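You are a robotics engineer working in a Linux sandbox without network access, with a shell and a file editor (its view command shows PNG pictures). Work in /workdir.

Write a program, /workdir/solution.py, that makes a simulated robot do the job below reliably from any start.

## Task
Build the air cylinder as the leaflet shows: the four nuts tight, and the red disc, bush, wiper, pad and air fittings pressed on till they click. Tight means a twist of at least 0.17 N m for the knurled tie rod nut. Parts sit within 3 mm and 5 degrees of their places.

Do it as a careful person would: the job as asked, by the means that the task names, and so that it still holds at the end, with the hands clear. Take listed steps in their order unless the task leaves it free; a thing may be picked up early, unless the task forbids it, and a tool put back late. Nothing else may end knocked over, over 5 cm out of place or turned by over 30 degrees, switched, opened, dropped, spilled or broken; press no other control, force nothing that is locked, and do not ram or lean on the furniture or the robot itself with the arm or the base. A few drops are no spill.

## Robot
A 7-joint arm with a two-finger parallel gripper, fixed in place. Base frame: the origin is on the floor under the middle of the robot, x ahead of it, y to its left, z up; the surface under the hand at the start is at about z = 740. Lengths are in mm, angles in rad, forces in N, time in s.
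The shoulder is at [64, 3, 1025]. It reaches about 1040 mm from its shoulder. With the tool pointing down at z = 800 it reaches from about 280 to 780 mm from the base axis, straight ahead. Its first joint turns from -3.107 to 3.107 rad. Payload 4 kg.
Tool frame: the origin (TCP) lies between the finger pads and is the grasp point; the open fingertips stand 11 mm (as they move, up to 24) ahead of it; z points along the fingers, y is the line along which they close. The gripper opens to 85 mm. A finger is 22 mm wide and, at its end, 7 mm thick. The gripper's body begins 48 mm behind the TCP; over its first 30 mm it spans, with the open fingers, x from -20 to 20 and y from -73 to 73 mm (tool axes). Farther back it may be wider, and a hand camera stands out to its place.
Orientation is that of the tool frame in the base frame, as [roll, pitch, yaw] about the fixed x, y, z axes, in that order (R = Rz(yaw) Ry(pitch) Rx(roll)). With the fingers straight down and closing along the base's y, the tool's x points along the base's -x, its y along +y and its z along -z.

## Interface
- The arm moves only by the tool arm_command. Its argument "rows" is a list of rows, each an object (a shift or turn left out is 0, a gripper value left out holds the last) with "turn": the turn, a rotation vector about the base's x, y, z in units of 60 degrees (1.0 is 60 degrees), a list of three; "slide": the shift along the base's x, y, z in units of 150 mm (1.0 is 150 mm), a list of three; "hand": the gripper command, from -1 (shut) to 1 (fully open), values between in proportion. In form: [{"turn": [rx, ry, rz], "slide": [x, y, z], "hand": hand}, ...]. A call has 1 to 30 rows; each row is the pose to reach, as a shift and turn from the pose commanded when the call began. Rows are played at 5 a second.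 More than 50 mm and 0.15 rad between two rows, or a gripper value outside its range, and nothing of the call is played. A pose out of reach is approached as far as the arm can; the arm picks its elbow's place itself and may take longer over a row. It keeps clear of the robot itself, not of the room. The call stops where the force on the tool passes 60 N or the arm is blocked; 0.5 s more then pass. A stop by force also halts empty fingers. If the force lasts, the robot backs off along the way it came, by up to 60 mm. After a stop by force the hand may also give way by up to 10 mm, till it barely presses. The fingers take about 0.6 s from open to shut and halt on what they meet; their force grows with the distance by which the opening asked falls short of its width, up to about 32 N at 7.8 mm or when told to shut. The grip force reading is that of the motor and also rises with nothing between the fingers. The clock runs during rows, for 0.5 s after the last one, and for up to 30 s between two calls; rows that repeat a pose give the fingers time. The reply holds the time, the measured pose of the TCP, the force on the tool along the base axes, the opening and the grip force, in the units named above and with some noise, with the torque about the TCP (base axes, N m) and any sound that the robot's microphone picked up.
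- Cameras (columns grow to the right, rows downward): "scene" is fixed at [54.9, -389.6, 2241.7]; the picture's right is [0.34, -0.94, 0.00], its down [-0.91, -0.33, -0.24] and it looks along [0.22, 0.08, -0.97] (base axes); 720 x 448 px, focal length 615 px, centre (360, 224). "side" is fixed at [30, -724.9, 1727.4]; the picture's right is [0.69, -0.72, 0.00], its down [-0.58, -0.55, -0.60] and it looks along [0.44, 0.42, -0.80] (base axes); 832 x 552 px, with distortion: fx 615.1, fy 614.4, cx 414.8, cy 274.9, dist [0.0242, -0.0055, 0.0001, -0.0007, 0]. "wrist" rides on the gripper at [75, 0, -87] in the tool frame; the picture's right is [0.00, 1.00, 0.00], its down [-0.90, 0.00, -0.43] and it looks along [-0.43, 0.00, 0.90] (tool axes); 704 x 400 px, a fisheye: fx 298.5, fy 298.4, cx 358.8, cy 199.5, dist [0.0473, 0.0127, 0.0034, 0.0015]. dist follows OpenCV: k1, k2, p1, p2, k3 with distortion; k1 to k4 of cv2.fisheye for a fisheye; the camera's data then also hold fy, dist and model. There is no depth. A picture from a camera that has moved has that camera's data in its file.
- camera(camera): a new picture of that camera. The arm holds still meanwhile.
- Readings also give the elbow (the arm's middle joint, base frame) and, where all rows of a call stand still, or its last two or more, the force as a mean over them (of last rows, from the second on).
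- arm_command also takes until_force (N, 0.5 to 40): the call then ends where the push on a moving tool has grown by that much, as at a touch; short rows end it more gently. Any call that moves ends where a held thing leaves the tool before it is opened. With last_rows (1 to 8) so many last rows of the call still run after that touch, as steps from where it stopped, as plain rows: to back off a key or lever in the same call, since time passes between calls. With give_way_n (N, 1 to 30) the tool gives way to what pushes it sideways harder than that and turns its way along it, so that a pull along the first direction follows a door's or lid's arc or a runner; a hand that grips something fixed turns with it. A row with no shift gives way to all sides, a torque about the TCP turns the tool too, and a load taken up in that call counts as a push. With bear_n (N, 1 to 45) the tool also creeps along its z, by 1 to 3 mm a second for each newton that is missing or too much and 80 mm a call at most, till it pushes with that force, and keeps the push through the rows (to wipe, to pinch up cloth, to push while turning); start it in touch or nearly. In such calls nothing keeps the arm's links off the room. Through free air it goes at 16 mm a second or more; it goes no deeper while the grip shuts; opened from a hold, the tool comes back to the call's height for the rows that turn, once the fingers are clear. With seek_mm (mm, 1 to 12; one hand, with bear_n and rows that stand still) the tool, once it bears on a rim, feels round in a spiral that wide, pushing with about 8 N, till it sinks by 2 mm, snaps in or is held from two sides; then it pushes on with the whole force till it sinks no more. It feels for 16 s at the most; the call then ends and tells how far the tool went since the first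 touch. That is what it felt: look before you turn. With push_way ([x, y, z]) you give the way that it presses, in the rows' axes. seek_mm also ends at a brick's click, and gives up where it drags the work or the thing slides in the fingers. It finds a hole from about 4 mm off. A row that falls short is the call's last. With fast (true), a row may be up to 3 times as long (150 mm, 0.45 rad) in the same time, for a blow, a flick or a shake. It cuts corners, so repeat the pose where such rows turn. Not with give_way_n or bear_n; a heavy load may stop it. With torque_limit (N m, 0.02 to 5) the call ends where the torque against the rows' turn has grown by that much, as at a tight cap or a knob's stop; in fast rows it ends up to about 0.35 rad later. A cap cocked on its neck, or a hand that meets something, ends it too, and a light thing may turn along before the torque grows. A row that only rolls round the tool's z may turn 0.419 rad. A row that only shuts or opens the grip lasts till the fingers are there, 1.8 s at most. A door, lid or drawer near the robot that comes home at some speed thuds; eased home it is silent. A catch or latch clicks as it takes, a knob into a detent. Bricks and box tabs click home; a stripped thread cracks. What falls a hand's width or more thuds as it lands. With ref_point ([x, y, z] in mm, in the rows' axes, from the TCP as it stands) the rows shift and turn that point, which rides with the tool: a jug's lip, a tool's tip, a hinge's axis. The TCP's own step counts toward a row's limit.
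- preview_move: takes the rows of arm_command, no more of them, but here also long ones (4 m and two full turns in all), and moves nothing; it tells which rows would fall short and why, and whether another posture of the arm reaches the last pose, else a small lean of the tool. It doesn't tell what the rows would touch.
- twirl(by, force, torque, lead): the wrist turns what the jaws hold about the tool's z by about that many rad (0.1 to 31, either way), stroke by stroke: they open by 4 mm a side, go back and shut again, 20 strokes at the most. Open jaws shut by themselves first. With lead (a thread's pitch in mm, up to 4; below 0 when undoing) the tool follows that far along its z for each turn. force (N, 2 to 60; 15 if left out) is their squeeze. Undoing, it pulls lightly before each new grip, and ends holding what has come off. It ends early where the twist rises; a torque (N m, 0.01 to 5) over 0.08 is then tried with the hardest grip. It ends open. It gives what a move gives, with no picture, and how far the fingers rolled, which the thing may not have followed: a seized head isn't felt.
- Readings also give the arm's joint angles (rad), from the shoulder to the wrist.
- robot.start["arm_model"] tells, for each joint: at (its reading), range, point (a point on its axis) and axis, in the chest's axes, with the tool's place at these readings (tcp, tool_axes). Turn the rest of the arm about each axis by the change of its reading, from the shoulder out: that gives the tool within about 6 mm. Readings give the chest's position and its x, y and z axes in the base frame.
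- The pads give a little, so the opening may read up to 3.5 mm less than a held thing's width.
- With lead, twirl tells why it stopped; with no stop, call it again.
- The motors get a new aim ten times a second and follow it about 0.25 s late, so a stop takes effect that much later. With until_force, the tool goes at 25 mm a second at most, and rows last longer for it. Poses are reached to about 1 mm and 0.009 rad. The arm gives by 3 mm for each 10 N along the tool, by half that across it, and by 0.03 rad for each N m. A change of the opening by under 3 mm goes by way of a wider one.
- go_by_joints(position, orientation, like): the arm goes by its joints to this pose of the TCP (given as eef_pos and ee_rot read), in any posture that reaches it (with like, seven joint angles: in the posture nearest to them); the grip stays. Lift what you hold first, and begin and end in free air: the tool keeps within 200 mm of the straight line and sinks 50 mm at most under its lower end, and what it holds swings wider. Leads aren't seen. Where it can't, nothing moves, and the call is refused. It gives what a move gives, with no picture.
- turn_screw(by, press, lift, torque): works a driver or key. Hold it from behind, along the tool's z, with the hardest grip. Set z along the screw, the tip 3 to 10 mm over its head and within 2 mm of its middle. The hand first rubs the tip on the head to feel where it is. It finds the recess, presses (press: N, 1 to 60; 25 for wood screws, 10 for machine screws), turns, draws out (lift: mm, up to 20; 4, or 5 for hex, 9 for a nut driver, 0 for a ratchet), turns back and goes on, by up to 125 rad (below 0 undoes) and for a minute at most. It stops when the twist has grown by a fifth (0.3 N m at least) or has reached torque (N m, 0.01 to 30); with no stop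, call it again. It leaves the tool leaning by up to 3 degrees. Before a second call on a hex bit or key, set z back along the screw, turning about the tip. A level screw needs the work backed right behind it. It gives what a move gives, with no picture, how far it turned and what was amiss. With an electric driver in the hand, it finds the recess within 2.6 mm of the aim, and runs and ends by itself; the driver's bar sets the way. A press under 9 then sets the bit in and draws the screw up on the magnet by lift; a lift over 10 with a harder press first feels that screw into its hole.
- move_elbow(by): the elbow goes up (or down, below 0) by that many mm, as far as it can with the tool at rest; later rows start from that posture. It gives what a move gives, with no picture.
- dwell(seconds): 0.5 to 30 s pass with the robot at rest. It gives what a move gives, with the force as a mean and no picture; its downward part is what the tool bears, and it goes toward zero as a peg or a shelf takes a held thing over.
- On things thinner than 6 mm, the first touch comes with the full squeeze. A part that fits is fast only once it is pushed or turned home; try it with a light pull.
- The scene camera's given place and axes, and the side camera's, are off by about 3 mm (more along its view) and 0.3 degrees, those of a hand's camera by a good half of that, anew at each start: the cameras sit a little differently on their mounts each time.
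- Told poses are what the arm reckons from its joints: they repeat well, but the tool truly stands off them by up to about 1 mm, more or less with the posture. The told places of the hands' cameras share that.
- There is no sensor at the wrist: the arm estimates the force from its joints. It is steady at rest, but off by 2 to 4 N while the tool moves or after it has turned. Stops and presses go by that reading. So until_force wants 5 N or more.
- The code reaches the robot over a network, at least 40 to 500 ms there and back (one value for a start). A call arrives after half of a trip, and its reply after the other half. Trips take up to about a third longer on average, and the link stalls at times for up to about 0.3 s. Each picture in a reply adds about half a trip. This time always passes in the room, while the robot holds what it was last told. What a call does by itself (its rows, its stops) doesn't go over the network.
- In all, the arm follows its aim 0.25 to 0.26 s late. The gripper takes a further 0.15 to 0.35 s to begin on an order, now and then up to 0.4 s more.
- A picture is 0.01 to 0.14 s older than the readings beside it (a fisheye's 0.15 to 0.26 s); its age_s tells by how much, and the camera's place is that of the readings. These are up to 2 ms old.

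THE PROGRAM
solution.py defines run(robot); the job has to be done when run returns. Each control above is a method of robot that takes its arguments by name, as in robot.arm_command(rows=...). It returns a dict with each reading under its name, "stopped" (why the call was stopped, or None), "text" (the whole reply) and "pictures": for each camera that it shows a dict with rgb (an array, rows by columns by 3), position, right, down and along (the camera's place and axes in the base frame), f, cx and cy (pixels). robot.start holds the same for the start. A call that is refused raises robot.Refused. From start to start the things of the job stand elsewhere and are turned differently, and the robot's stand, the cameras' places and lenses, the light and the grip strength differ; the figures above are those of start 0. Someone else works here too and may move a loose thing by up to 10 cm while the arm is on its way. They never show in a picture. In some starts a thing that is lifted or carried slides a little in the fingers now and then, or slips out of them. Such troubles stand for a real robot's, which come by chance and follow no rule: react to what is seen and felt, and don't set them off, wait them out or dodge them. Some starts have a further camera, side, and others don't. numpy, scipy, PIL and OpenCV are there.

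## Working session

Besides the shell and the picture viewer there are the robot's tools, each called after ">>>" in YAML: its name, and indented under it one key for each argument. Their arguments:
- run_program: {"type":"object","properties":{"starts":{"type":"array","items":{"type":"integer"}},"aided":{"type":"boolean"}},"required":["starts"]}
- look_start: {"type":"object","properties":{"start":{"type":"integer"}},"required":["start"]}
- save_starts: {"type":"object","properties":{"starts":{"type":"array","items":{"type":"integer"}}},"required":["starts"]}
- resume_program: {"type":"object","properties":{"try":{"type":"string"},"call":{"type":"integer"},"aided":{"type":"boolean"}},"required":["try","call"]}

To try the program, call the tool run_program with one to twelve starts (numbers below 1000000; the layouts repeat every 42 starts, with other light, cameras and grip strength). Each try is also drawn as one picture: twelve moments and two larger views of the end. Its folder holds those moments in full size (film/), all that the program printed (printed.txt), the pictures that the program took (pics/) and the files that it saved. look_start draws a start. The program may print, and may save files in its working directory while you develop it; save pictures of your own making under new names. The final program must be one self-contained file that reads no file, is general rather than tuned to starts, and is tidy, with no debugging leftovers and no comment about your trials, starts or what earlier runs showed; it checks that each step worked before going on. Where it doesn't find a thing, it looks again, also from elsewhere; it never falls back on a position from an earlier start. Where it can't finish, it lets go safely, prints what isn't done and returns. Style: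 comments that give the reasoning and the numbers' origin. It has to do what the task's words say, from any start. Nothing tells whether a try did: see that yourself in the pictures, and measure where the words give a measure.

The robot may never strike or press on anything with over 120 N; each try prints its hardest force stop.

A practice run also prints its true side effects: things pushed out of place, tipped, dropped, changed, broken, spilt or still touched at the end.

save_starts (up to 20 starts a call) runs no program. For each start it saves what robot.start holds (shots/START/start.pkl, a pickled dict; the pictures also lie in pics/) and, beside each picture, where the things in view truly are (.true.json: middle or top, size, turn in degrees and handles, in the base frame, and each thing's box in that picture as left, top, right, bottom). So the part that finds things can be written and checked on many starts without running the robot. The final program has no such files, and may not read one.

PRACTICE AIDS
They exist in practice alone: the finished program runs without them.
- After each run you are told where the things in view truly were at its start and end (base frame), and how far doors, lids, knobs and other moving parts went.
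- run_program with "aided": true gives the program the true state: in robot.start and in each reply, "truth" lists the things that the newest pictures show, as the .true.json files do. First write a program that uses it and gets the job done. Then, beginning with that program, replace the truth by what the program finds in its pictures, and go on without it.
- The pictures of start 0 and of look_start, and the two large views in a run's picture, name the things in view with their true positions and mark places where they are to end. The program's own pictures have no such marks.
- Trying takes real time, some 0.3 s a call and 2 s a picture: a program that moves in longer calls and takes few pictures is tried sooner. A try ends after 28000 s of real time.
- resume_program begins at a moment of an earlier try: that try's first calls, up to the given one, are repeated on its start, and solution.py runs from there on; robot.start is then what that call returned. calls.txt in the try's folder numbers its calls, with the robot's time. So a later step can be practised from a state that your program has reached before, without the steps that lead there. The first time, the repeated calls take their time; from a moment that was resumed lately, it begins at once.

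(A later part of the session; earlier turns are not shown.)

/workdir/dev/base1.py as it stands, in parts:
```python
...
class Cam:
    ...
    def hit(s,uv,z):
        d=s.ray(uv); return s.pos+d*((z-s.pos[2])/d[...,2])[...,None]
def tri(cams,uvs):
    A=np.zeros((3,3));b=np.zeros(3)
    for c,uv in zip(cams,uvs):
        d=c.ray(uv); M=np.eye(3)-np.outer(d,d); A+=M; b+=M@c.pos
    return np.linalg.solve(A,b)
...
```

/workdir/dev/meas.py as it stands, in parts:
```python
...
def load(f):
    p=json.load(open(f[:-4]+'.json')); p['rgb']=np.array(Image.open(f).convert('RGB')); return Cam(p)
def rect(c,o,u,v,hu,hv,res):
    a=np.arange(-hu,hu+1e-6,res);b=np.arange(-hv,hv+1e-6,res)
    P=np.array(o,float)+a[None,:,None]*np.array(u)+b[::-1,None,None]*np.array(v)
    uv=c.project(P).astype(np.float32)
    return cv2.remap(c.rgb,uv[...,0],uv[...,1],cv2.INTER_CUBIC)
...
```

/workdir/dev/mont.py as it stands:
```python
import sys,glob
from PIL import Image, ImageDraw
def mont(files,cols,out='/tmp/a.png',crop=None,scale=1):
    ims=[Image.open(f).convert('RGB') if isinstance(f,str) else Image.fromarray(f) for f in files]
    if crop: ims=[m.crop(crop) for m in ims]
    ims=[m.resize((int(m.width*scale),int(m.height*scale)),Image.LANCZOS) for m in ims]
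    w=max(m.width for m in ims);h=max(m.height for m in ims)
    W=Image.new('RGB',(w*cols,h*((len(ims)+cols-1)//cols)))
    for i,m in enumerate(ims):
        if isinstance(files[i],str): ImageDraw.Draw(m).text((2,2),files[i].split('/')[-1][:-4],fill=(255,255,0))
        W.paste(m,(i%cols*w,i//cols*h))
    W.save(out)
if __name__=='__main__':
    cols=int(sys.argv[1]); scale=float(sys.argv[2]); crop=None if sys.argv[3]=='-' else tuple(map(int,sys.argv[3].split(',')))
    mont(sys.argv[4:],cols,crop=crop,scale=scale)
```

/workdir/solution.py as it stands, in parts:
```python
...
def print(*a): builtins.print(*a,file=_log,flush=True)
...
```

```bash
mkdir -p /workdir/dev/src; cd /workdir/dev/src; cat > 10_geom.py <<'E'
import cv2
import numpy as np
from scipy import ndimage
from scipy.optimize import least_squares
from scipy.spatial.transform import Rotation

# ---------------------------------------------------------------------------------------------
# Geometry and the hand camera
# ---------------------------------------------------------------------------------------------

UP = np.array([0.0, 0.0, 1.0])
BENCH = 740.0  # height of the work surface, from the robot's description


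def vec(*values):
    return np.array(values, float)


def norm(v):
    return np.linalg.norm(v, axis=-1)


def unit(v):
    v = np.asarray(v, float)
    return v / (norm(v)[..., None] + 1e-12)


def wrap(angle):
    return (angle + np.pi) % (2 * np.pi) - np.pi


def level(angle):
    """The horizontal unit vector(s) with this heading."""
    return np.stack([np.cos(angle), np.sin(angle), np.zeros_like(angle, float)], -1)


def heading(v):
    return np.arctan2(v[1], v[0])


def at_height(p, z):
    return vec(p[0], p[1], z)


def rot(rotvec):
    return cv2.Rodrigues(np.asarray(rotvec, float))[0]


def rotvec_of(matrix):
    return Rotation.from_matrix(matrix).as_rotvec()


def angle_between(a, b):
    return np.arctan2(norm(np.cross(a, b)), np.sum(a * b, -1))


def swing(a, b):
    """The shortest turn from direction a to direction b, as a rotation vector."""
    return unit(np.cross(a, b)) * angle_between(a, b)


def hand_axes(yaw, lean=(0, 0, 0)):
    """Tool axes with the fingers down and the camera's side toward yaw, then leant."""
    return rot(lean) @ rot(UP * yaw) @ np.diag([1.0, -1.0, -1.0])


def yaw_and_lean(axes):
    lean = swing(-UP, axes[:, 2])
    return heading((rot(-lean) @ axes)[:, 0]), lean


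def sample(image, uv):
    """Bilinear values of an image at pixel positions of any shape."""
    flat = uv.reshape(-1, 2).astype(np.float32)
    count = len(flat)
    grid = np.resize(flat, (-(-count // 1024), 1024, 2))  # remap wants sides under 32767
    values = cv2.remap(image, grid, None, cv2.INTER_LINEAR, borderMode=cv2.BORDER_REPLICATE)
    return values.reshape((-1,) + image.shape[2:])[:count].reshape(uv.shape[:-1] + image.shape[2:])


E
cat > 30_arm.py <<'E'
# ---------------------------------------------------------------------------------------------
# The arm
# ---------------------------------------------------------------------------------------------

class Setback(Exception):
    """A step did not go as meant; the caller may put things right and try again."""


def tip_ahead(opening):
    """How far the fingertips stand ahead of the TCP. They swing on 57.5 mm links, which gives
    the described 11 mm when open and 24 mm when shut."""
    return np.sqrt(57.5 ** 2 - (opening / 2 - 5.5) ** 2) - 33.2


class Arm:
    """Moves by poses. Shifts are reckoned from the measured pose, so that a stopped or
    shortened call leaves no lasting offset."""

    def __init__(self, robot):
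        self.robot = robot
        self.opening_asked = 85.0
        self.sounds = ""
        self._take(robot.start)
        model = robot.start["arm_model"]
        points = np.array(model["point"]) + robot.start["chest position"]
        self.shoulder = at_height(points[0], points[1][2])
        self.upper = norm(points[3] - points[1])
        self.fore = norm(points[5] - points[3])
        self.hand = norm(np.array(model["tcp"]) - model["point"][5])
        self.limits = np.array(model["range"])

    def _take(self, reply):
        self.reply = reply
        self.pos = np.array(reply["eef_pos"], float)
        self.axes = Rotation.from_euler("xyz", reply["ee_rot"]).as_matrix()
        self.force = np.array(reply["contact_force"], float)
        self.opening = reply["opening"]
        self.stopped = reply["stopped"]
        self.sounds += " ".join(s for s in reply["text"].lower().split("\n") if "sound" in s)

    def call(self, control, **arguments):
        try:
            self._take(getattr(self.robot, control)(**arguments))
        except self.robot.Refused as refusal:
            raise Setback(f"the robot refused a move: {refusal}")
        return self.reply

    def posture(self, pos, axes, margin=0.1):
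        """Joint angles with the elbow straight up, or None where the pose is out of reach."""
        wrist = pos - axes[:, 2] * self.hand - self.shoulder
        a, b, d = self.upper, self.fore, norm(wrist)
        if not a - b < d < a + b - 80 * margin:
            return None
        bend = np.arccos((d * d - a * a - b * b) / (2 * a * b))
        lift = angle_between(wrist, UP) - np.arctan2(b * np.sin(bend), a + b * np.cos(bend))
        m = (rot(UP * heading(wrist)) @ rot([0, lift + bend, 0])).T @ axes @ np.diag([-1, -1, 1])
        joints = vec(heading(wrist), lift, 0, bend, -np.arctan2(m[1, 2], m[0, 2]),
                     np.arccos(np.clip(m[2, 2], -1, 1)), -np.arctan2(m[2, 1], -m[2, 0]))
        inside = (joints > self.limits[:, 0] + margin) & (joints < self.limits[:, 1] - margin)
        return joints if inside.all() else None

    def bearing(self, pos):
        return heading(pos - self.shoulder)

    def radius(self, pos):
        return norm((pos - self.shoulder)[:2])

    def polar(self, bearing, radius, z):
        return at_height(self.shoulder + radius * level(bearing), z)

    def play(self, poses, opening=None, **options):
        """Sends poses as rows, 30 to a call. False if a call was stopped or fell short."""
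        if opening is not None:
            self.opening_asked = float(np.clip(opening, 0, 85))
        for first in range(0, len(poses), 30):
            rows = [{"slide": ((pos - self.pos) / 150).tolist(),
                     "turn": (rotvec_of(axes @ self.axes.T) / (np.pi / 3)).tolist(),
                     "hand": self.opening_asked / 42.5 - 1} for pos, axes in poses[first:first + 30]]
            reply = self.call("arm_command", rows=rows, **options)
            if self.stopped or "out of reach" in reply["text"]:
                return False
        return True

    def line(self, pos, axes=None, step=40.0, start=None):
        """Poses along a straight line; a row may be 50 mm and 0.15 rad long at most."""
        pos0, axes0 = start or (self.pos, self.axes)
        turn = np.zeros(3) if axes is None else rotvec_of(axes @ axes0.T)
        count = int(max(norm(pos - pos0) / step, norm(turn) / 0.13)) + 1
        return [(pos0 + (pos - pos0) * s, rot(turn * s) @ axes0)
                for s in np.arange(1, count + 1) / count]

    def arc(self, pos, axes, start=None):
        """Poses round the robot's axis. The yaw is counted from the outward direction, which is
        the middle of the last joint's range, so the way never crosses that joint's end."""
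        ends = []
        for p, a in (start or (self.pos, self.axes), (pos, axes)):
            yaw, lean = yaw_and_lean(a)
            bearing = self.bearing(p)
            outward = self.bearing(p - a[:, 2] * self.hand)
            ends.append(vec(bearing, self.radius(p), p[2], wrap(yaw - outward) + outward,
                            *rot(-UP * bearing) @ lean))
        d = ends[1] - ends[0]
        length = norm(vec(d[0] * max(ends[0][1], ends[1][1]), d[1], d[2]))
        turn = abs(d[3]) + norm(d[4:]) + abs(d[0]) * max(norm(ends[0][4:]), norm(ends[1][4:]))
        count = int(max(length / 42, turn / 0.13)) + 1
        return [(self.polar(*w[:3]), hand_axes(w[3], rot(UP * w[0]) @ w[4:]))
                for w in ends[0] + np.outer(np.arange(1, count + 1) / count, d)]

    def follow(self, poses, opening=None):
        """Plays a way through free air and rests at its end, so that a picture may follow."""
        if not self.play(poses + poses[-1:], opening):
            raise Setback(f"the arm did not get through ({self.stopped or 'out of reach'})")

    def move(self, pos, axes=None, step=40.0, opening=None):
        self.follow(self.line(pos, axes, step), opening)

    def settle(self, pos, axes):
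        """Works off the millimetre by which a plain move may miss."""
        for _ in range(4):
            if norm(pos - self.pos) < 0.2 and norm(rotvec_of(axes @ self.axes.T)) < 0.004:
                break
            self.move(pos, axes)

    def set_opening(self, opening):
        self.play([(self.pos, self.axes)] * 3, opening)

    def straighten(self, pos, axes):
        """Goes to a pose by the joints, so that the elbow ends straight up."""
        self.call("go_by_joints", position=pos.tolist(), like=self.posture(pos, axes, 0).tolist(),
                  orientation=Rotation.from_matrix(axes).as_euler("xyz").tolist())


E
cd ..; cat > devlog.py <<'E'
# dev-only logging
import builtins, pickle, time as _time
np.set_printoptions(precision=2,suppress=True,linewidth=200)
_log=open('log.txt','w')
def log(*a): builtins.print(*a,file=_log,flush=True)
_STD=('time_s','eef_pos','ee_rot','contact_force','torque','opening','grip_force','joint angles','elbow','chest','joints allow','mean force')
_call=Arm.call; NCALL=[0]
def _logged(self,control,**k):
    r=_call(self,control,**k); NCALL[0]+=1
    if control!='camera':
        y,l=yaw_and_lean(self.axes)
        log('  #%d'%NCALL[0],control if control!='arm_command' else len(k['rows']),{a:b for a,b in k.items() if a not in('rows','like','position','orientation')} or '',r['eef_pos'],'yaw %.3f lean %.3f %.3f'%(y,l[0],l[1]),'F',r['contact_force'],'o',r['opening'],r['grip_force'],'q3',r['joint angles'][2],'t',r['time_s'],r['stopped'] or '',[l for l in r['text'].split('\n') if not l.startswith(_STD) and l!=r['stopped']] or '')
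    else:
        from PIL import Image
        log('  #%d pic'%NCALL[0])
        p=dict(r['pictures'][k['camera']]); p['pose']=(r['eef_pos'],r['ee_rot'],r['opening']); p['truth']=r.get('truth')
        Image.fromarray(p.pop('rgb')).save('p%04d.png'%NCALL[0],compress_level=1); pickle.dump(p,open('p%04d.pkl'%NCALL[0],'wb'))
    return r
Arm.call=_logged
E
cat > e3.py <<'E'
def run(robot):
    a=Arm(robot)
    pickle.dump(robot.start,open('start.pkl','wb'))
    def pose(b):
        axes=hand_axes(b+np.pi/2)@rot([0,0.445,0])
        cam=a.polar(b,500,1100)
        return cam-axes@[75,0,-87],axes
    bs=np.radians(np.arange(-90,101,19))
    b0=a.bearing(a.pos)
    a.straighten(a.polar(b0,400,1100),hand_axes(b0+np.pi/2))
    for b in (bs if b0<0 else bs[::-1]):
        a.follow(a.arc(*pose(b))); a.call('camera',camera='wrist')
    a.follow(a.arc(a.polar(0,450,1000),hand_axes(0)))
    for d in ([0.3,0,0],[0.3,0.5,0],[2,0,1],[0,0,-30],[0,0,0]):
        log('settle',a.polar(0,450,1000)+d); a.settle(a.polar(0,450,1000)+d,hand_axes(0))
    for o in (60,50,30,0): a.set_opening(o); a.call('camera',camera='wrist')
E
cat src/10*.py src/30*.py devlog.py e3.py > ../solution.py
```

```text
(no output)
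```

>>> run_program:
  starts: [22,23,11,14]
  aided: true

```text
start 22: the program crashed; ended at 20 s after 3 calls; force stops 0; side effects: none; picture: runs/005_start22/film.png
truly, at the start (base frame, mm): barrel seal middle [594.0, 104.0, 746.0], turned -91.0 degrees; piston rod middle [371.0, -54.0, 808.0], turned 90.0 degrees; piston seal middle [665.0, 145.0, 744.0], turned -87.0 degrees; sensor ring middle [570.0, 305.0, 751.0], turned -90.0 degrees; cushion ring middle [397.0, 163.0, 743.0], turned -103.0 degrees; cylinder barrel middle [552.0, -211.0, 772.0], turned -19.0 degrees; cylinder head middle [622.0, -397.0, 758.0], turned 171.0 degrees; retaining disc middle [470.0, 130.0, 752.0], turned -93.0 degrees; knurled tie rod nut middle [675.0, -3.0, 751.0], turned 165.0 degrees; knurled tie rod nut middle [315.0, -329.0, 751.0], turned -80.0 degrees; knurled tie rod nut middle [347.0, 122.0, 751.0], turned 80.0 degrees; knurled tie rod nut middle [415.0, -150.0, 751.0], turned 90.0 degrees; rod bush middle [667.0, -104.0, 752.0], turned 139.0 degrees; rod wiper ring middle [403.0, 281.0, 744.0], turned -113.0 degrees; pressure pad middle [335.0, 190.0, 752.0], turned 178.0 degrees; air fitting middle [317.0, -239.0, 755.0], turned -15.0 degrees
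truly, at the end (base frame, mm): barrel seal middle [594.0, 104.0, 746.0], turned -91.0 degrees; piston rod middle [371.0, -54.0, 808.0], turned 90.0 degrees; piston seal middle [665.0, 145.0, 744.0], turned -87.0 degrees; sensor ring middle [570.0, 305.0, 751.0], turned -90.0 degrees; cushion ring middle [397.0, 163.0, 743.0], turned -103.0 degrees; cylinder barrel middle [552.0, -211.0, 772.0], turned -19.0 degrees; cylinder head middle [622.0, -397.0, 758.0], turned 171.0 degrees; retaining disc middle [470.0, 130.0, 752.0], turned -93.0 degrees; knurled tie rod nut middle [675.0, -3.0, 751.0], turned 165.0 degrees; knurled tie rod nut middle [315.0, -329.0, 751.0], turned -80.0 degrees; knurled tie rod nut middle [347.0, 122.0, 751.0], turned 80.0 degrees; knurled tie rod nut middle [415.0, -150.0, 751.0], turned 90.0 degrees; rod bush middle [667.0, -104.0, 752.0], turned 139.0 degrees; rod wiper ring middle [403.0, 281.0, 744.0], turned -113.0 degrees; pressure pad middle [335.0, 190.0, 752.0], turned 178.0 degrees; air fitting middle [317.0, -239.0, 755.0], turned -15.0 degrees
Traceback (most recent call last):
  File "solution.py", line 243, in run
    a.follow(a.arc(*pose(b))); a.call('camera',camera='wrist')
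                               ~~~~~~^^^^^^^^^^^^^^^^^^^^^^^^^
  File "solution.py", line 221, in _logged
    r=_call(self,control,**k); NCALL[0]+=1
  File "solution.py", line 123, in call
    self._take(getattr(self.robot, control)(**arguments))
    ~~~~~~~~~~^^^^^^^^^^^^^^^^^^^^^^^^^^^^^^^^^^^^^^^^^^^
  File "solution.py", line 114, in _take
    self.pos = np.array(reply["eef_pos"], float)
                        ~~~~~^^^^^^^^^^^
KeyError: 'eef_pos'

start 23: the program crashed; ended at 16 s after 3 calls; force stops 0; side effects: none; picture: runs/005_start23/film.png
truly, at the start (base frame, mm): barrel seal middle [630.0, 41.0, 742.0], turned -103.0 degrees; piston rod middle [402.0, -276.0, 808.0], turned 46.0 degrees; piston seal middle [587.0, 155.0, 751.0], turned -87.0 degrees; sensor ring middle [663.0, 186.0, 743.0], turned -79.0 degrees; cushion ring middle [467.0, 167.0, 751.0], turned -59.0 degrees; cylinder barrel middle [384.0, -1.0, 772.0], turned -32.0 degrees; cylinder head middle [546.0, -447.0, 758.0], turned 88.0 degrees; retaining disc middle [474.0, 82.0, 752.0], turned -86.0 degrees; knurled tie rod nut middle [531.0, -228.0, 751.0], turned 156.0 degrees; knurled tie rod nut middle [318.0, -188.0, 751.0], turned 149.0 degrees; knurled tie rod nut middle [630.0, -202.0, 751.0], turned 75.0 degrees; knurled tie rod nut middle [599.0, -300.0, 751.0], turned 30.0 degrees; rod bush middle [378.0, -410.0, 752.0], turned 165.0 degrees; rod wiper ring middle [414.0, 251.0, 744.0], turned -101.0 degrees; pressure pad middle [356.0, 112.0, 752.0], turned -161.0 degrees; air fitting middle [628.0, -65.0, 747.0], turned 171.0 degrees
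truly, at the end (base frame, mm): barrel seal middle [630.0, 41.0, 742.0], turned -103.0 degrees; piston rod middle [402.0, -276.0, 808.0], turned 46.0 degrees; piston seal middle [587.0, 155.0, 751.0], turned -87.0 degrees; sensor ring middle [663.0, 186.0, 743.0], turned -79.0 degrees; cushion ring middle [467.0, 167.0, 751.0], turned -59.0 degrees; cylinder barrel middle [384.0, -1.0, 772.0], turned -32.0 degrees; cylinder head middle [546.0, -447.0, 758.0], turned 88.0 degrees; retaining disc middle [474.0, 82.0, 752.0], turned -86.0 degrees; knurled tie rod nut middle [531.0, -228.0, 751.0], turned 156.0 degrees; knurled tie rod nut middle [318.0, -188.0, 751.0], turned 149.0 degrees; knurled tie rod nut middle [630.0, -202.0, 751.0], turned 75.0 degrees; knurled tie rod nut middle [599.0, -300.0, 751.0], turned 30.0 degrees; rod bush middle [378.0, -410.0, 752.0], turned 165.0 degrees; rod wiper ring middle [414.0, 251.0, 744.0], turned -101.0 degrees; pressure pad middle [356.0, 112.0, 752.0], turned -161.0 degrees; air fitting middle [628.0, -65.0, 747.0], turned 171.0 degrees
Traceback (most recent call last):
  File "solution.py", line 243, in run
    a.follow(a.arc(*pose(b))); a.call('camera',camera='wrist')
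                               ~~~~~~^^^^^^^^^^^^^^^^^^^^^^^^^
  File "solution.py", line 221, in _logged
    r=_call(self,control,**k); NCALL[0]+=1
  File "solution.py", line 123, in call
    self._take(getattr(self.robot, control)(**arguments))
    ~~~~~~~~~~^^^^^^^^^^^^^^^^^^^^^^^^^^^^^^^^^^^^^^^^^^^
  File "solution.py", line 114, in _take
    self.pos = np.array(reply["eef_pos"], float)
                        ~~~~~^^^^^^^^^^^
KeyError: 'eef_pos'

start 11: the program crashed; ended at 17 s after 3 calls; force stops 0; side effects: none; picture: runs/005_start11/film.png
truly, at the start (base frame, mm): barrel seal middle [474.0, -321.0, 747.0], turned -105.0 degrees; piston rod middle [190.0, -333.0, 756.0], turned -2.0 degrees; piston seal middle [563.0, -272.0, 750.0], turned -138.0 degrees; sensor ring middle [670.0, -249.0, 743.0], turned -157.0 degrees; cushion ring middle [440.0, -162.0, 743.0], turned -147.0 degrees; cylinder barrel middle [16.0, -499.0, 772.0], turned 110.0 degrees; cylinder head middle [164.0, -704.0, 758.0], turned -48.0 degrees; retaining disc middle [428.0, -241.0, 752.0], turned -139.0 degrees; knurled tie rod nut middle [223.0, -292.0, 751.0], turned 39.0 degrees; knurled tie rod nut middle [175.0, -264.0, 751.0], turned 94.0 degrees; knurled tie rod nut middle [206.0, -579.0, 751.0], turned -22.0 degrees; knurled tie rod nut middle [56.0, -718.0, 751.0], turned 7.0 degrees; rod bush middle [443.0, -415.0, 752.0], turned -124.0 degrees; rod wiper ring middle [523.0, -199.0, 744.0], turned -114.0 degrees; pressure pad middle [474.0, -76.0, 752.0], turned 17.0 degrees; air fitting middle [275.0, -454.0, 765.0], turned 137.0 degrees
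truly, at the end (base frame, mm): barrel seal middle [474.0, -321.0, 747.0], turned -105.0 degrees; piston rod middle [190.0, -333.0, 756.0], turned -2.0 degrees; piston seal middle [563.0, -272.0, 750.0], turned -138.0 degrees; sensor ring middle [670.0, -249.0, 743.0], turned -157.0 degrees; cushion ring middle [440.0, -162.0, 743.0], turned -147.0 degrees; cylinder barrel middle [16.0, -499.0, 772.0], turned 110.0 degrees; cylinder head middle [164.0, -704.0, 758.0], turned -48.0 degrees; retaining disc middle [428.0, -241.0, 752.0], turned -139.0 degrees; knurled tie rod nut middle [223.0, -292.0, 751.0], turned 39.0 degrees; knurled tie rod nut middle [175.0, -264.0, 751.0], turned 94.0 degrees; knurled tie rod nut middle [206.0, -579.0, 751.0], turned -22.0 degrees; knurled tie rod nut middle [56.0, -718.0, 751.0], turned 7.0 degrees; rod bush middle [443.0, -415.0, 752.0], turned -124.0 degrees; rod wiper ring middle [523.0, -199.0, 744.0], turned -114.0 degrees; pressure pad middle [474.0, -76.0, 752.0], turned 17.0 degrees; air fitting middle [275.0, -454.0, 765.0], turned 137.0 degrees
Traceback (most recent call last):
  File "solution.py", line 243, in run
    a.follow(a.arc(*pose(b))); a.call('camera',camera='wrist')
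                               ~~~~~~^^^^^^^^^^^^^^^^^^^^^^^^^
  File "solution.py", line 221, in _logged
    r=_call(self,control,**k); NCALL[0]+=1
  File "solution.py", line 123, in call
    self._take(getattr(self.robot, control)(**arguments))
    ~~~~~~~~~~^^^^^^^^^^^^^^^^^^^^^^^^^^^^^^^^^^^^^^^^^^^
  File "solution.py", line 114, in _take
    self.pos = np.array(reply["eef_pos"], float)
                        ~~~~~^^^^^^^^^^^
KeyError: 'eef_pos'

start 14: the program crashed; ended at 9 s after 3 calls; force stops 0; side effects: none; picture: runs/005_start14/film.png
truly, at the start (base frame, mm): barrel seal middle [379.0, 599.0, 748.0], turned -40.0 degrees; piston rod middle [310.0, 345.0, 808.0], turned 139.0 degrees; piston seal middle [342.0, 683.0, 744.0], turned -47.0 degrees; sensor ring middle [293.0, 738.0, 743.0], turned -58.0 degrees; cushion ring middle [246.0, 524.0, 743.0], turned -50.0 degrees; cylinder barrel middle [620.0, 403.0, 772.0], turned 118.0 degrees; cylinder head middle [693.0, 292.0, 758.0], turned -37.0 degrees; retaining disc middle [313.0, 496.0, 752.0], turned -46.0 degrees; knurled tie rod nut middle [221.0, 479.0, 751.0], turned -47.0 degrees; knurled tie rod nut middle [455.0, 155.0, 751.0], turned -22.0 degrees; knurled tie rod nut middle [385.0, 284.0, 751.0], turned 3.0 degrees; knurled tie rod nut middle [815.0, 357.0, 751.0], turned 74.0 degrees; rod bush middle [717.0, 73.0, 752.0], turned 25.0 degrees; rod wiper ring middle [226.0, 640.0, 744.0], turned -77.0 degrees; pressure pad middle [152.0, 507.0, 752.0], turned -166.0 degrees; air fitting middle [530.0, 321.0, 755.0], turned 119.0 degrees
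truly, at the end (base frame, mm): barrel seal middle [379.0, 599.0, 748.0], turned -40.0 degrees; piston rod middle [310.0, 345.0, 808.0], turned 139.0 degrees; piston seal middle [342.0, 683.0, 744.0], turned -47.0 degrees; sensor ring middle [293.0, 738.0, 743.0], turned -58.0 degrees; cushion ring middle [246.0, 524.0, 743.0], turned -50.0 degrees; cylinder barrel middle [620.0, 403.0, 772.0], turned 118.0 degrees; cylinder head middle [693.0, 292.0, 758.0], turned -37.0 degrees; retaining disc middle [313.0, 496.0, 752.0], turned -46.0 degrees; knurled tie rod nut middle [221.0, 479.0, 751.0], turned -47.0 degrees; knurled tie rod nut middle [455.0, 155.0, 751.0], turned -22.0 degrees; knurled tie rod nut middle [385.0, 284.0, 751.0], turned 3.0 degrees; knurled tie rod nut middle [815.0, 357.0, 751.0], turned 74.0 degrees; rod bush middle [717.0, 73.0, 752.0], turned 25.0 degrees; rod wiper ring middle [226.0, 640.0, 744.0], turned -77.0 degrees; pressure pad middle [152.0, 507.0, 752.0], turned -166.0 degrees; air fitting middle [530.0, 321.0, 755.0], turned 119.0 degrees
Traceback (most recent call last):
  File "solution.py", line 243, in run
    a.follow(a.arc(*pose(b))); a.call('camera',camera='wrist')
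                               ~~~~~~^^^^^^^^^^^^^^^^^^^^^^^^^
  File "solution.py", line 221, in _logged
    r=_call(self,control,**k); NCALL[0]+=1
  File "solution.py", line 123, in call
    self._take(getattr(self.robot, control)(**arguments))
    ~~~~~~~~~~^^^^^^^^^^^^^^^^^^^^^^^^^^^^^^^^^^^^^^^^^^^
  File "solution.py", line 114, in _take
    self.pos = np.array(reply["eef_pos"], float)
                        ~~~~~^^^^^^^^^^^
KeyError: 'eef_pos'
```

```bash
cd /workdir; ls runs; df -h . | tail -1; grep -v pic runs/*start22/log.txt | cut -c1-170
```

```text
003_start0
004_start0
005_start11
005_start14
005_start22
005_start23
/dev/vda        252G  1.6G   80G   2% /
  #1 go_by_joints  [452.9, -75.6, 1100.1] yaw 1.379 lean -0.004 -0.001 F [-0.2, -0.3, 0.3] o 85.1 0.1 q3 0.005 t 13.6  
  #2 20  [28.8, -500.0, 988.4] yaw 0.002 lean 0.004 -0.454 F [-2.0, 1.2, -0.3] o 85.1 0.0 q3 0.478 t 18.6  
```

```bash
cd /workdir/dev; python3 - <<'E'
s=open('src/30_arm.py').read()
s=s.replace('''            self._take(getattr(self.robot, control)(**arguments))
        except self.robot.Refused as refusal:
            raise Setback(f"the robot refused a move: {refusal}")
        return self.reply
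''','''            reply = getattr(self.robot, control)(**arguments)
        except self.robot.Refused as refusal:
            raise Setback(f"the robot refused a move: {refusal}")
        if "eef_pos" in reply:
            self._take(reply)
        return reply
''')
open('src/30_arm.py','w').write(s)
s=open('devlog.py').read().replace("(r['eef_pos'],r['ee_rot'],r['opening'])","(self.pos,self.axes,self.opening)")
open('devlog.py','w').write(s)
E
cat src/10*.py src/30*.py devlog.py e3.py > ../solution.py
```

```text
(no output)
```

>>> run_program:
  starts: [22]
  aided: true

```text
start 22: the program ran to its end; ended at 97 s after 53 calls; force stops 0; side effects: none; picture: runs/006_start22/film.png
truly, at the start (base frame, mm): barrel seal middle [594.0, 104.0, 746.0], turned -91.0 degrees; piston rod middle [371.0, -54.0, 808.0], turned 90.0 degrees; piston seal middle [665.0, 145.0, 744.0], turned -87.0 degrees; sensor ring middle [570.0, 305.0, 751.0], turned -90.0 degrees; cushion ring middle [397.0, 163.0, 743.0], turned -103.0 degrees; cylinder barrel middle [552.0, -211.0, 772.0], turned -19.0 degrees; cylinder head middle [622.0, -397.0, 758.0], turned 171.0 degrees; retaining disc middle [470.0, 130.0, 752.0], turned -93.0 degrees; knurled tie rod nut middle [675.0, -3.0, 751.0], turned 165.0 degrees; knurled tie rod nut middle [315.0, -329.0, 751.0], turned -80.0 degrees; knurled tie rod nut middle [347.0, 122.0, 751.0], turned 80.0 degrees; knurled tie rod nut middle [415.0, -150.0, 751.0], turned 90.0 degrees; rod bush middle [667.0, -104.0, 752.0], turned 139.0 degrees; rod wiper ring middle [403.0, 281.0, 744.0], turned -113.0 degrees; pressure pad middle [335.0, 190.0, 752.0], turned 178.0 degrees; air fitting middle [317.0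, -239.0, 755.0], turned -15.0 degrees
truly, at the end (base frame, mm): barrel seal middle [594.0, 104.0, 746.0], turned -91.0 degrees; piston rod middle [371.0, -54.0, 808.0], turned 90.0 degrees; piston seal middle [665.0, 145.0, 744.0], turned -87.0 degrees; sensor ring middle [570.0, 305.0, 751.0], turned -90.0 degrees; cushion ring middle [397.0, 163.0, 743.0], turned -103.0 degrees; cylinder barrel middle [552.0, -211.0, 772.0], turned -19.0 degrees; cylinder head middle [622.0, -397.0, 758.0], turned 171.0 degrees; retaining disc middle [470.0, 130.0, 752.0], turned -93.0 degrees; knurled tie rod nut middle [675.0, -3.0, 751.0], turned 165.0 degrees; knurled tie rod nut middle [315.0, -329.0, 751.0], turned -80.0 degrees; knurled tie rod nut middle [347.0, 122.0, 751.0], turned 80.0 degrees; knurled tie rod nut middle [415.0, -150.0, 751.0], turned 90.0 degrees; rod bush middle [667.0, -104.0, 752.0], turned 139.0 degrees; rod wiper ring middle [403.0, 281.0, 744.0], turned -113.0 degrees; pressure pad middle [335.0, 190.0, 752.0], turned 178.0 degrees; air fitting middle [317.0, -239.0, 755.0], turned -15.0 degrees
```

```bash
cd /workdir; ls runs/006*| tr '\n' ' '; grep -v pic runs/006*start22/log.txt | cut -c1-170; python3 dev/mont.py 3 0.9 - $(ls runs/006*/p0*.png | sed -n '4,8p;12,15p')
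```

```text
calls.txt film film.png log.txt p0003.pkl p0003.png p0005.pkl p0005.png p0007.pkl p0007.png p0009.pkl p0009.png p0011.pkl p0011.png p0013.pkl p0013.png p0015.pkl p0015.png p0017.pkl p0017.png p0019.pkl p0019.png p0021.pkl p0021.png p0023.pkl p0023.png p0047.pkl p0047.png p0049.pkl p0049.png p0051.pkl p0051.png p0053.pkl p0053.png pics printed.txt solution.py start.pkl   #1 go_by_joints  [452.9, -75.3, 1100.5] yaw 1.376 lean -0.004 -0.001 F [-0.3, -0.4, 0.5] o 85.1 0.1 q3 0.005 t 13.5  
  #2 20  [29.2, -500.6, 988.5] yaw 0.003 lean -0.000 -0.450 F [-2.0, 1.1, -0.1] o 85.1 0.0 q3 0.48 t 18.6  
  #4 5  [195.0, -482.3, 989.1] yaw 0.331 lean 0.142 -0.416 F [-2.3, 0.4, -0.6] o 85.1 0.0 q3 0.356 t 21.3  
  #6 5  [343.9, -412.3, 989.4] yaw 0.665 lean 0.278 -0.357 F [-0.5, 0.9, -0.1] o 85.1 0.0 q3 0.253 t 24.1  
  #8 5  [462.4, -297.9, 989.4] yaw 0.996 lean 0.371 -0.242 F [0.3, 2.6, -0.2] o 85.1 0.1 q3 0.162 t 26.9  
  #10 5  [538.0, -150.3, 989.1] yaw 1.331 lean 0.429 -0.102 F [-0.5, 1.3, 0.0] o 85.1 0.0 q3 0.033 t 29.6  
  #12 5  [560.5, 13.9, 989.4] yaw 1.655 lean 0.447 0.037 F [-2.2, 0.9, 0.6] o 85.1 0.1 q3 -0.065 t 32.5  
  #14 5  [529.0, 175.5, 989.6] yaw 1.991 lean 0.399 0.180 F [-0.6, -0.5, 0.7] o 85.1 0.1 q3 -0.159 t 35.4  
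  #16 5  [446.1, 318.8, 988.8] yaw 2.316 lean 0.330 0.304 F [0.5, -0.1, -0.5] o 85.1 0.1 q3 -0.283 t 38.1  
  #18 5  [321.5, 427.1, 989.0] yaw 2.656 lean 0.210 0.396 F [-0.8, -0.4, -0.5] o 85.1 0.0 q3 -0.37 t 41.0  
  #20 5  [168.8, 489.0, 989.3] yaw 2.983 lean 0.067 0.437 F [0.3, 0.0, 0.2] o 85.1 0.1 q3 -0.482 t 44.0  
  #22 5  [2.3, 497.0, 989.5] yaw -2.965 lean -0.078 0.443 F [-0.1, -1.4, 0.6] o 85.1 0.0 q3 -0.571 t 46.9  
  #24 30  [503.9, 109.3, 998.7] yaw 0.476 lean 0.061 0.018 F [-1.7, 0.5, -0.8] o 85.1 0.0 q3 0.325 t 54.8  
  #25 6  [510.6, 0.2, 999.9] yaw -0.005 lean 0.004 0.005 F [-2.1, -0.1, 0.3] o 85.1 0.1 q3 0.499 t 57.0  
settle [ 510.3    0.  1000. ]
  #26 2  [510.3, 0.2, 999.5] yaw 0.005 lean -0.002 -0.002 F [-2.5, 1.0, 0.1] o 85.1 0.0 q3 0.497 t 58.4  
  #27 2  [510.3, 0.4, 1000.3] yaw -0.003 lean -0.002 -0.002 F [-2.6, 0.1, 0.3] o 85.1 0.1 q3 0.499 t 59.8  
  #28 2  [509.8, -0.8, 999.3] yaw -0.003 lean -0.002 -0.002 F [-3.1, -0.3, 0.8] o 85.1 0.1 q3 0.499 t 61.2  
  #29 2  [510.8, -0.0, 1000.5] yaw 0.005 lean 0.002 0.005 F [-0.8, 0.4, 0.6] o 85.1 0.1 q3 0.496 t 62.6  
settle [ 510.3    0.5 1000. ]
  #30 2  [509.9, 0.9, 999.9] yaw -0.003 lean -0.002 -0.002 F [-1.0, 0.4, 1.4] o 85.1 0.1 q3 0.497 t 64.0  
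  #31 2  [511.0, 0.1, 1000.1] yaw -0.003 lean -0.002 -0.002 F [0.2, 0.2, 0.6] o 85.1 0.0 q3 0.497 t 65.4  
  #32 2  [510.4, 0.7, 1000.1] yaw 0.005 lean 0.002 0.005 F [-0.3, 1.4, -0.3] o 85.1 0.0 q3 0.494 t 66.9  
  #33 2  [510.1, 0.9, 1000.1] yaw 0.005 lean -0.002 -0.001 F [-1.4, 0.5, -1.3] o 85.1 0.0 q3 0.496 t 68.3  
settle [ 512.    0. 1001.]
  #34 2  [512.1, -0.4, 1001.4] yaw -0.003 lean -0.002 -0.002 F [-1.7, -0.3, -0.1] o 85.1 0.1 q3 0.497 t 69.7  
  #35 2  [511.9, -0.2, 1000.1] yaw -0.003 lean -0.002 -0.002 F [-1.1, -0.2, 0.8] o 85.1 0.1 q3 0.497 t 71.1  
  #36 2  [511.8, -0.2, 1001.0] yaw -0.004 lean 0.002 0.005 F [-1.3, 1.2, -1.0] o 85.1 0.0 q3 0.496 t 72.5  
  #37 2  [512.0, 0.9, 1001.3] yaw 0.004 lean 0.006 -0.002 F [-1.6, 0.3, 0.6] o 85.1 0.1 q3 0.494 t 73.9  
settle [510.   0. 970.]
  #38 2  [509.8, 0.1, 969.6] yaw 0.003 lean -0.004 0.001 F [-1.5, 1.6, 1.4] o 85.1 0.1 q3 0.483 t 75.3  
  #39 2  [510.2, -1.0, 970.0] yaw -0.003 lean 0.004 -0.002 F [-1.3, 0.5, -1.1] o 85.1 0.1 q3 0.482 t 76.7  
  #40 2  [510.0, -0.5, 970.3] yaw -0.002 lean 0.002 -0.002 F [-1.4, 0.6, -1.2] o 85.1 0.1 q3 0.482 t 78.1  
  #41 2  [509.7, 1.0, 970.3] yaw -0.002 lean -0.006 0.002 F [-1.2, 0.6, 1.9] o 85.1 0.1 q3 0.483 t 79.5  
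settle [ 510.    0. 1000.]
  #42 2  [510.4, -0.1, 1000.0] yaw 0.007 lean 0.004 -0.002 F [-1.8, 0.2, -0.3] o 85.1 0.0 q3 0.483 t 80.8  
  #43 2  [509.7, 0.6, 999.6] yaw -0.002 lean -0.006 0.002 F [-1.5, 0.6, 1.4] o 85.1 0.1 q3 0.487 t 82.3  
  #44 2  [509.9, -0.4, 1000.6] yaw -0.002 lean 0.002 -0.002 F [-1.0, 0.8, -0.8] o 85.1 0.1 q3 0.485 t 83.7  
  #45 2  [509.8, -0.4, 999.4] yaw -0.002 lean 0.002 -0.002 F [-0.3, 1.0, -0.3] o 85.1 0.1 q3 0.485 t 85.0  
  #46 3  [509.9, -0.4, 999.5] yaw -0.002 lean 0.002 -0.002 F [-0.5, 0.9, -0.3] o 60.0 0.0 q3 0.485 t 87.0  
  #48 3  [509.9, -0.4, 999.5] yaw -0.002 lean 0.002 -0.002 F [-0.2, 0.8, -0.2] o 49.9 0.0 q3 0.485 t 89.8  
  #50 3  [509.9, -0.4, 999.5] yaw -0.002 lean 0.002 -0.002 F [-0.1, 0.7, -0.3] o 30.1 0.1 q3 0.485 t 93.0  
  #52 3  [509.9, -0.4, 999.5] yaw -0.002 lean 0.002 -0.002 F [-0.2, 0.9, -0.2] o 0.0 17.3 q3 0.485 t 95.8  
```

View /tmp/a.png

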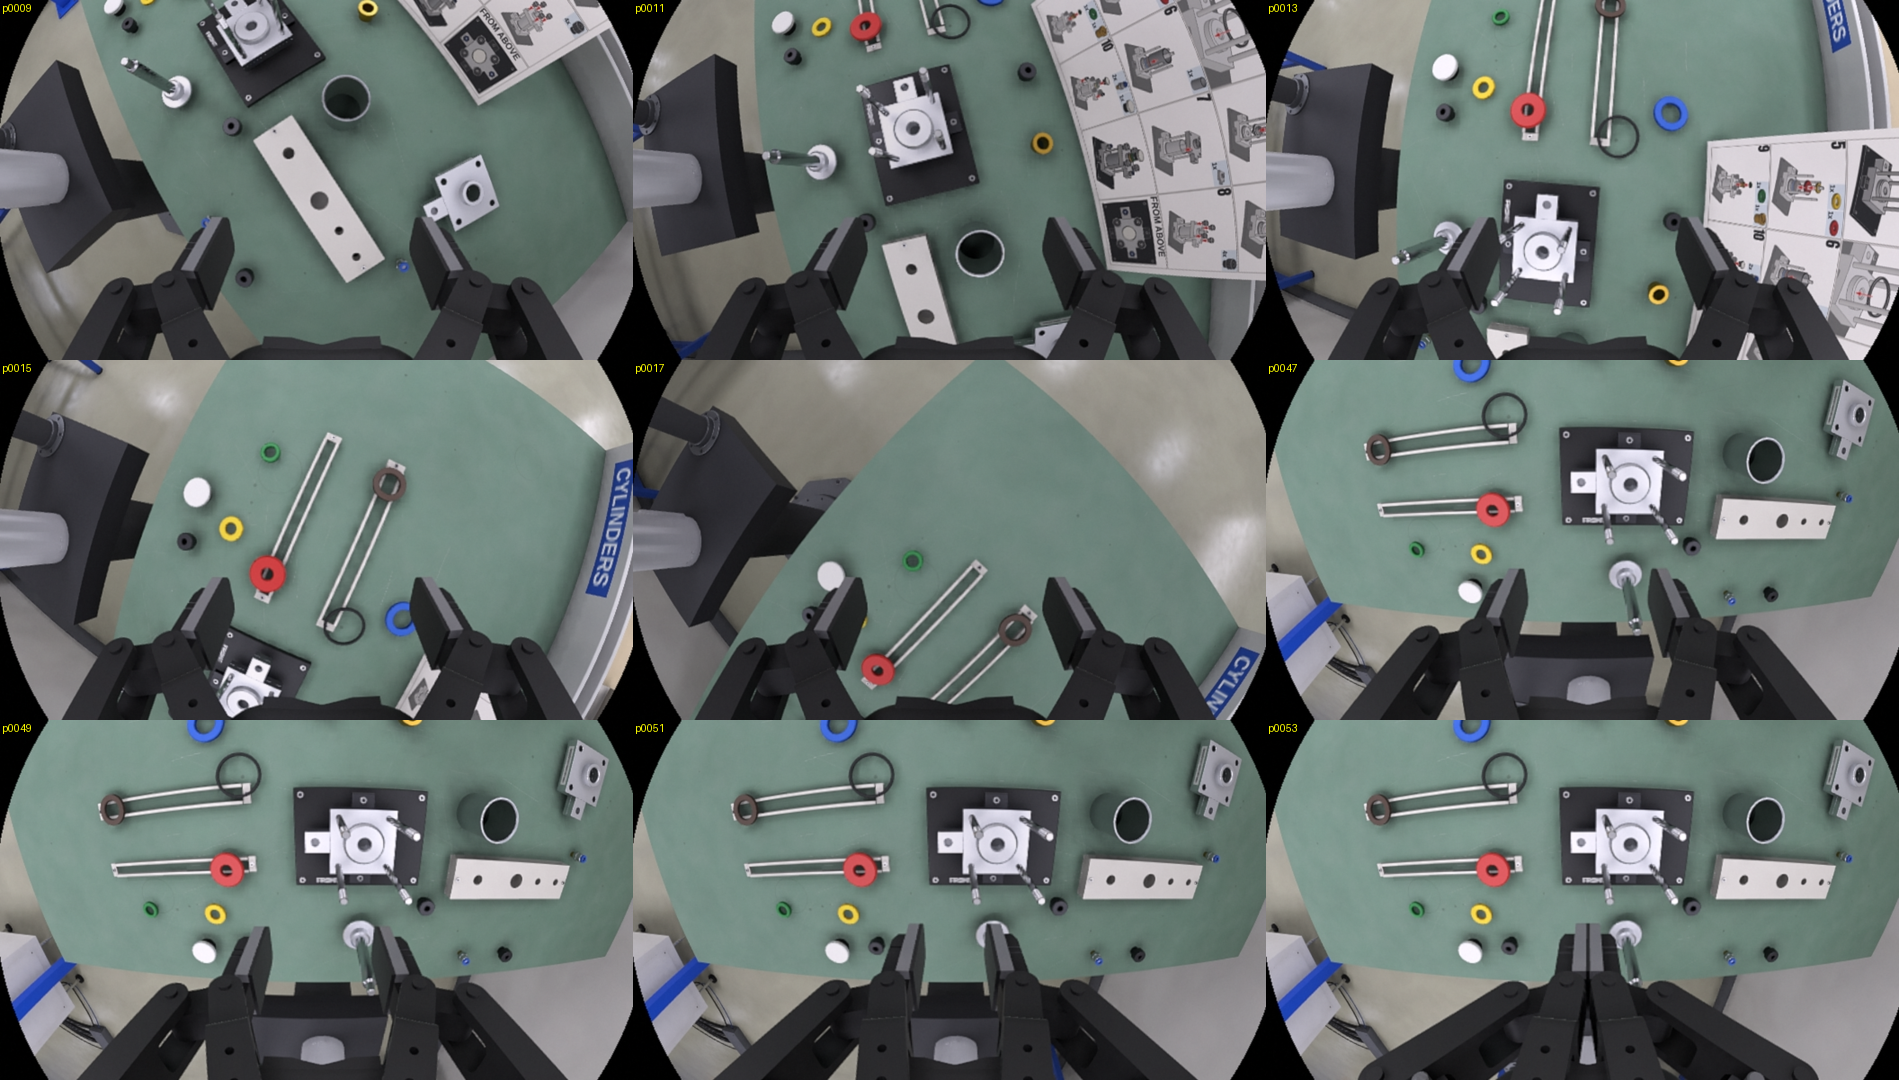

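```bash
cd /workdir/dev; cat > e4.py <<'E'
def run(robot):
    f=open('log.txt','w')
    for sl,tu in (([0.2,0,0],[0,0,0]),([-0.2,0,0],[0,0,0]),([0,0.2,0],[0,0,0]),([0,0,-0.2],[0,0,0]),([0,0,0],[0,0.002,0]),([0,0,-3],[0,0,0])):
        print(sl,tu,file=f)
        for i in range(8):
            r=robot.arm_command(rows=[dict(slide=[v/150 for v in sl],turn=[v/1.0472 for v in tu])]*2)
            print('  ',r['eef_pos'],r['ee_rot'],r['joint angles'] if i in(0,7) else '',file=f)
    f.close()
E
cp e4.py ../solution.py
```

```text
(no output)
```

>>> resume_program:
  try: "runs/006_start22"
  call: 25

```text
start 22: the program ran to its end; ended at 124 s after 48 calls; force stops 0; side effects: none; picture: runs/007_start22/film.png
truly, at the start (base frame, mm): barrel seal middle [594.0, 104.0, 746.0], turned -91.0 degrees; piston rod middle [371.0, -54.0, 808.0], turned 90.0 degrees; piston seal middle [665.0, 145.0, 744.0], turned -87.0 degrees; sensor ring middle [570.0, 305.0, 751.0], turned -90.0 degrees; cushion ring middle [397.0, 163.0, 743.0], turned -103.0 degrees; cylinder barrel middle [552.0, -211.0, 772.0], turned -19.0 degrees; cylinder head middle [622.0, -397.0, 758.0], turned 171.0 degrees; retaining disc middle [470.0, 130.0, 752.0], turned -93.0 degrees; knurled tie rod nut middle [675.0, -3.0, 751.0], turned 165.0 degrees; knurled tie rod nut middle [315.0, -329.0, 751.0], turned -80.0 degrees; knurled tie rod nut middle [347.0, 122.0, 751.0], turned 80.0 degrees; knurled tie rod nut middle [415.0, -150.0, 751.0], turned 90.0 degrees; rod bush middle [667.0, -104.0, 752.0], turned 139.0 degrees; rod wiper ring middle [403.0, 281.0, 744.0], turned -113.0 degrees; pressure pad middle [335.0, 190.0, 752.0], turned 178.0 degrees; air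 fitting middle [317.0, -239.0, 755.0], turned -15.0 degrees
truly, at the end (base frame, mm): barrel seal middle [594.0, 104.0, 746.0], turned -91.0 degrees; piston rod middle [371.0, -54.0, 808.0], turned 90.0 degrees; piston seal middle [665.0, 145.0, 744.0], turned -87.0 degrees; sensor ring middle [570.0, 305.0, 751.0], turned -90.0 degrees; cushion ring middle [397.0, 163.0, 743.0], turned -103.0 degrees; cylinder barrel middle [552.0, -211.0, 772.0], turned -19.0 degrees; cylinder head middle [622.0, -397.0, 758.0], turned 171.0 degrees; retaining disc middle [470.0, 130.0, 752.0], turned -93.0 degrees; knurled tie rod nut middle [675.0, -3.0, 751.0], turned 165.0 degrees; knurled tie rod nut middle [315.0, -329.0, 751.0], turned -80.0 degrees; knurled tie rod nut middle [347.0, 122.0, 751.0], turned 80.0 degrees; knurled tie rod nut middle [415.0, -150.0, 751.0], turned 90.0 degrees; rod bush middle [667.0, -104.0, 752.0], turned 139.0 degrees; rod wiper ring middle [403.0, 281.0, 744.0], turned -113.0 degrees; pressure pad middle [335.0, 190.0, 752.0], turned 178.0 degrees; air fitting middle [317.0, -239.0, 755.0], turned -15.0 degrees
```

```bash
cd /workdir; cat runs/007*/log.txt
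```

```text
[0.2, 0, 0] [0, 0, 0]
   [510.3, 0.6, 999.7] [-3.14, 0.005, -0.004] [0.339, 0.398, 0.497, 1.55, -0.199, 1.25, 0.187]
   [511.3, 0.3, 999.7] [-3.14, 0.005, -0.004] 
   [511.3, 0.3, 999.8] [-3.14, 0.005, -0.004] 
   [511.2, 0.3, 999.7] [-3.14, 0.005, -0.004] 
   [511.2, 0.3, 999.7] [-3.14, 0.005, -0.004] 
   [511.2, 0.3, 999.8] [-3.14, 0.005, -0.004] 
   [511.2, 0.3, 999.8] [-3.14, 0.005, -0.004] 
   [512.1, 0.3, 999.0] [-3.14, 0.005, -0.004] [0.337, 0.403, 0.497, 1.545, -0.201, 1.25, 0.188]
[-0.2, 0, 0] [0, 0, 0]
   [512.1, 0.3, 999.1] [-3.14, 0.005, -0.004] [0.337, 0.403, 0.497, 1.545, -0.201, 1.25, 0.188]
   [512.1, 0.3, 999.1] [-3.14, 0.005, -0.004] 
   [512.1, 0.3, 999.1] [-3.14, 0.005, -0.004] 
   [511.0, 0.7, 999.1] [-3.14, 0.005, -0.004] 
   [511.0, 0.6, 999.0] [-3.14, 0.005, -0.004] 
   [511.0, 0.6, 999.0] [-3.14, 0.005, -0.004] 
   [511.0, 0.6, 999.0] [-3.14, 0.005, -0.004] 
   [510.7, -0.4, 999.0] [-3.14, 0.005, -0.004] [0.337, 0.4, 0.497, 1.55, -0.199, 1.248, 0.188]
[0, 0.2, 0] [0, 0, 0]
   [510.8, -0.3, 999.0] [-3.14, 0.005, -0.004] [0.337, 0.4, 0.497, 1.55, -0.199, 1.248, 0.188]
   [510.4, 1.1, 999.1] [-3.14, 0.005, -0.004] 
   [510.4, 1.0, 999.0] [-3.14, 0.005, -0.004] 
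   [510.4, 1.0, 999.0] [-3.14, 0.005, -0.004] 
   [510.4, 1.0, 999.0] [-3.14, 0.005, -0.004] 
   [510.4, 1.0, 999.0] [-3.14, 0.005, -0.004] 
   [510.4, 1.0, 999.0] [-3.14, 0.005, -0.004] 
   [510.8, 2.0, 999.0] [-3.14, 0.005, -0.004] [0.34, 0.4, 0.496, 1.55, -0.199, 1.248, 0.183]
[0, 0, -0.2] [0, 0, 0]
   [510.8, 1.9, 999.1] [-3.14, 0.005, -0.004] [0.34, 0.4, 0.496, 1.55, -0.199, 1.248, 0.183]
   [510.8, 1.9, 999.0] [-3.14, 0.005, -0.004] 
   [510.8, 1.9, 999.0] [-3.14, 0.005, -0.004] 
   [510.8, 1.9, 999.0] [-3.14, 0.005, -0.004] 
   [510.7, 2.0, 997.9] [-3.14, 0.005, -0.004] 
   [510.8, 2.0, 998.0] [-3.14, 0.005, -0.004] 
   [510.8, 2.0, 998.0] [-3.14, 0.005, -0.004] 
   [510.8, 2.0, 998.0] [-3.14, 0.005, -0.004] [0.34, 0.401, 0.496, 1.552, -0.199, 1.244, 0.183]
[0, 0, 0] [0, 0.002, 0]
   [510.8, 2.0, 998.0] [-3.14, 0.005, -0.004] [0.34, 0.401, 0.496, 1.552, -0.199, 1.244, 0.183]
   [510.8, 2.0, 998.0] [-3.14, 0.005, -0.004] 
   [510.8, 2.0, 998.0] [-3.14, 0.005, -0.004] 
   [510.8, 2.0, 998.0] [-3.14, 0.005, -0.004] 
   [510.9, 2.0, 998.0] [3.14, 0.018, -0.003] 
   [510.9, 2.0, 998.1] [3.14, 0.018, -0.003] 
   [510.9, 2.0, 998.0] [3.14, 0.018, -0.003] 
   [510.9, 2.0, 998.0] [3.14, 0.018, -0.003] [0.34, 0.41, 0.496, 1.539, -0.197, 1.26, 0.182]
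[0, 0, -3] [0, 0, 0]
   [511.2, 1.9, 994.7] [3.14, 0.018, -0.003] [0.339, 0.414, 0.494, 1.545, -0.197, 1.251, 0.183]
   [510.4, 2.0, 991.8] [3.14, 0.018, -0.003] 
   [510.1, 2.1, 988.8] [3.14, 0.018, -0.003] 
   [510.5, 1.8, 985.4] [3.14, 0.018, -0.003] 
   [510.7, 1.9, 982.5] [3.14, 0.018, -0.003] 
   [510.3, 2.0, 979.4] [3.14, 0.018, -0.003] 
   [510.3, 1.9, 976.7] [3.14, 0.018, -0.003] 
   [510.5, 1.8, 973.8] [3.14, 0.018, -0.003] [0.333, 0.431, 0.487, 1.59, -0.208, 1.19, 0.192]
```

```bash
cd /workdir/dev
cat >> meas.py <<'E'
def loadp(f):
    p=pickle.load(open(f[:-4]+'.pkl','rb')); p['rgb']=np.array(Image.open(f[:-4]+'.png').convert('RGB')); c=Cam(p); c.pose=p['pose']; return c
E
cat > /tmp/t.py <<'E'
import sys; sys.path.insert(0,'/workdir/dev')
from meas import *
from mont import mont
ims=[]
for n,x in ((53,11),(49,11),(3,11)):
    c=loadp('/workdir/runs/006_start22/p%04d.png'%n); p,R,o=c.pose
    c.rgb=(255*(c.rgb/255.)**0.55).astype(np.uint8)
    ims.append(grid(rect(c,p+R@[x,30,-15],R[:,1],R[:,2],50,45,0.16),50,45,0.16,o=(30,-15)))
for n,o,z in ((9,(450,-280),760),(15,(510,200),748),(11,(780,-100),740)):
    c=loadp('/workdir/runs/006_start22/p%04d.png'%n)
    ims.append(grid(rect(c,[*o,z],[1,0,0],[0,1,0],150,150,0.48),150,150,0.48,step=20,o=o))
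mont(ims,3)
L=lambda n:loadp('/workdir/runs/006_start22/p%04d.png'%n)
a,b,d=L(9),L(11),L(13)
P=lambda x,y,i:((x-633*i)/0.9,y/0.9)
print('leaflet BR',tri([a,b],[P(478,104,0),P(1107,271,1)]),'BL',d.hit(P(1708,142,2),740))
print('block hole',tri([a,b],[P(288.5,153,0),P(911.5,269,1)]))
E
python3 /tmp/t.py
```

```text
leaflet BR [ 726.26 -305.42  755.4 ] BL [723.08 110.93 740.  ]
block hole [ 459.19 -222.81  762.22]
```

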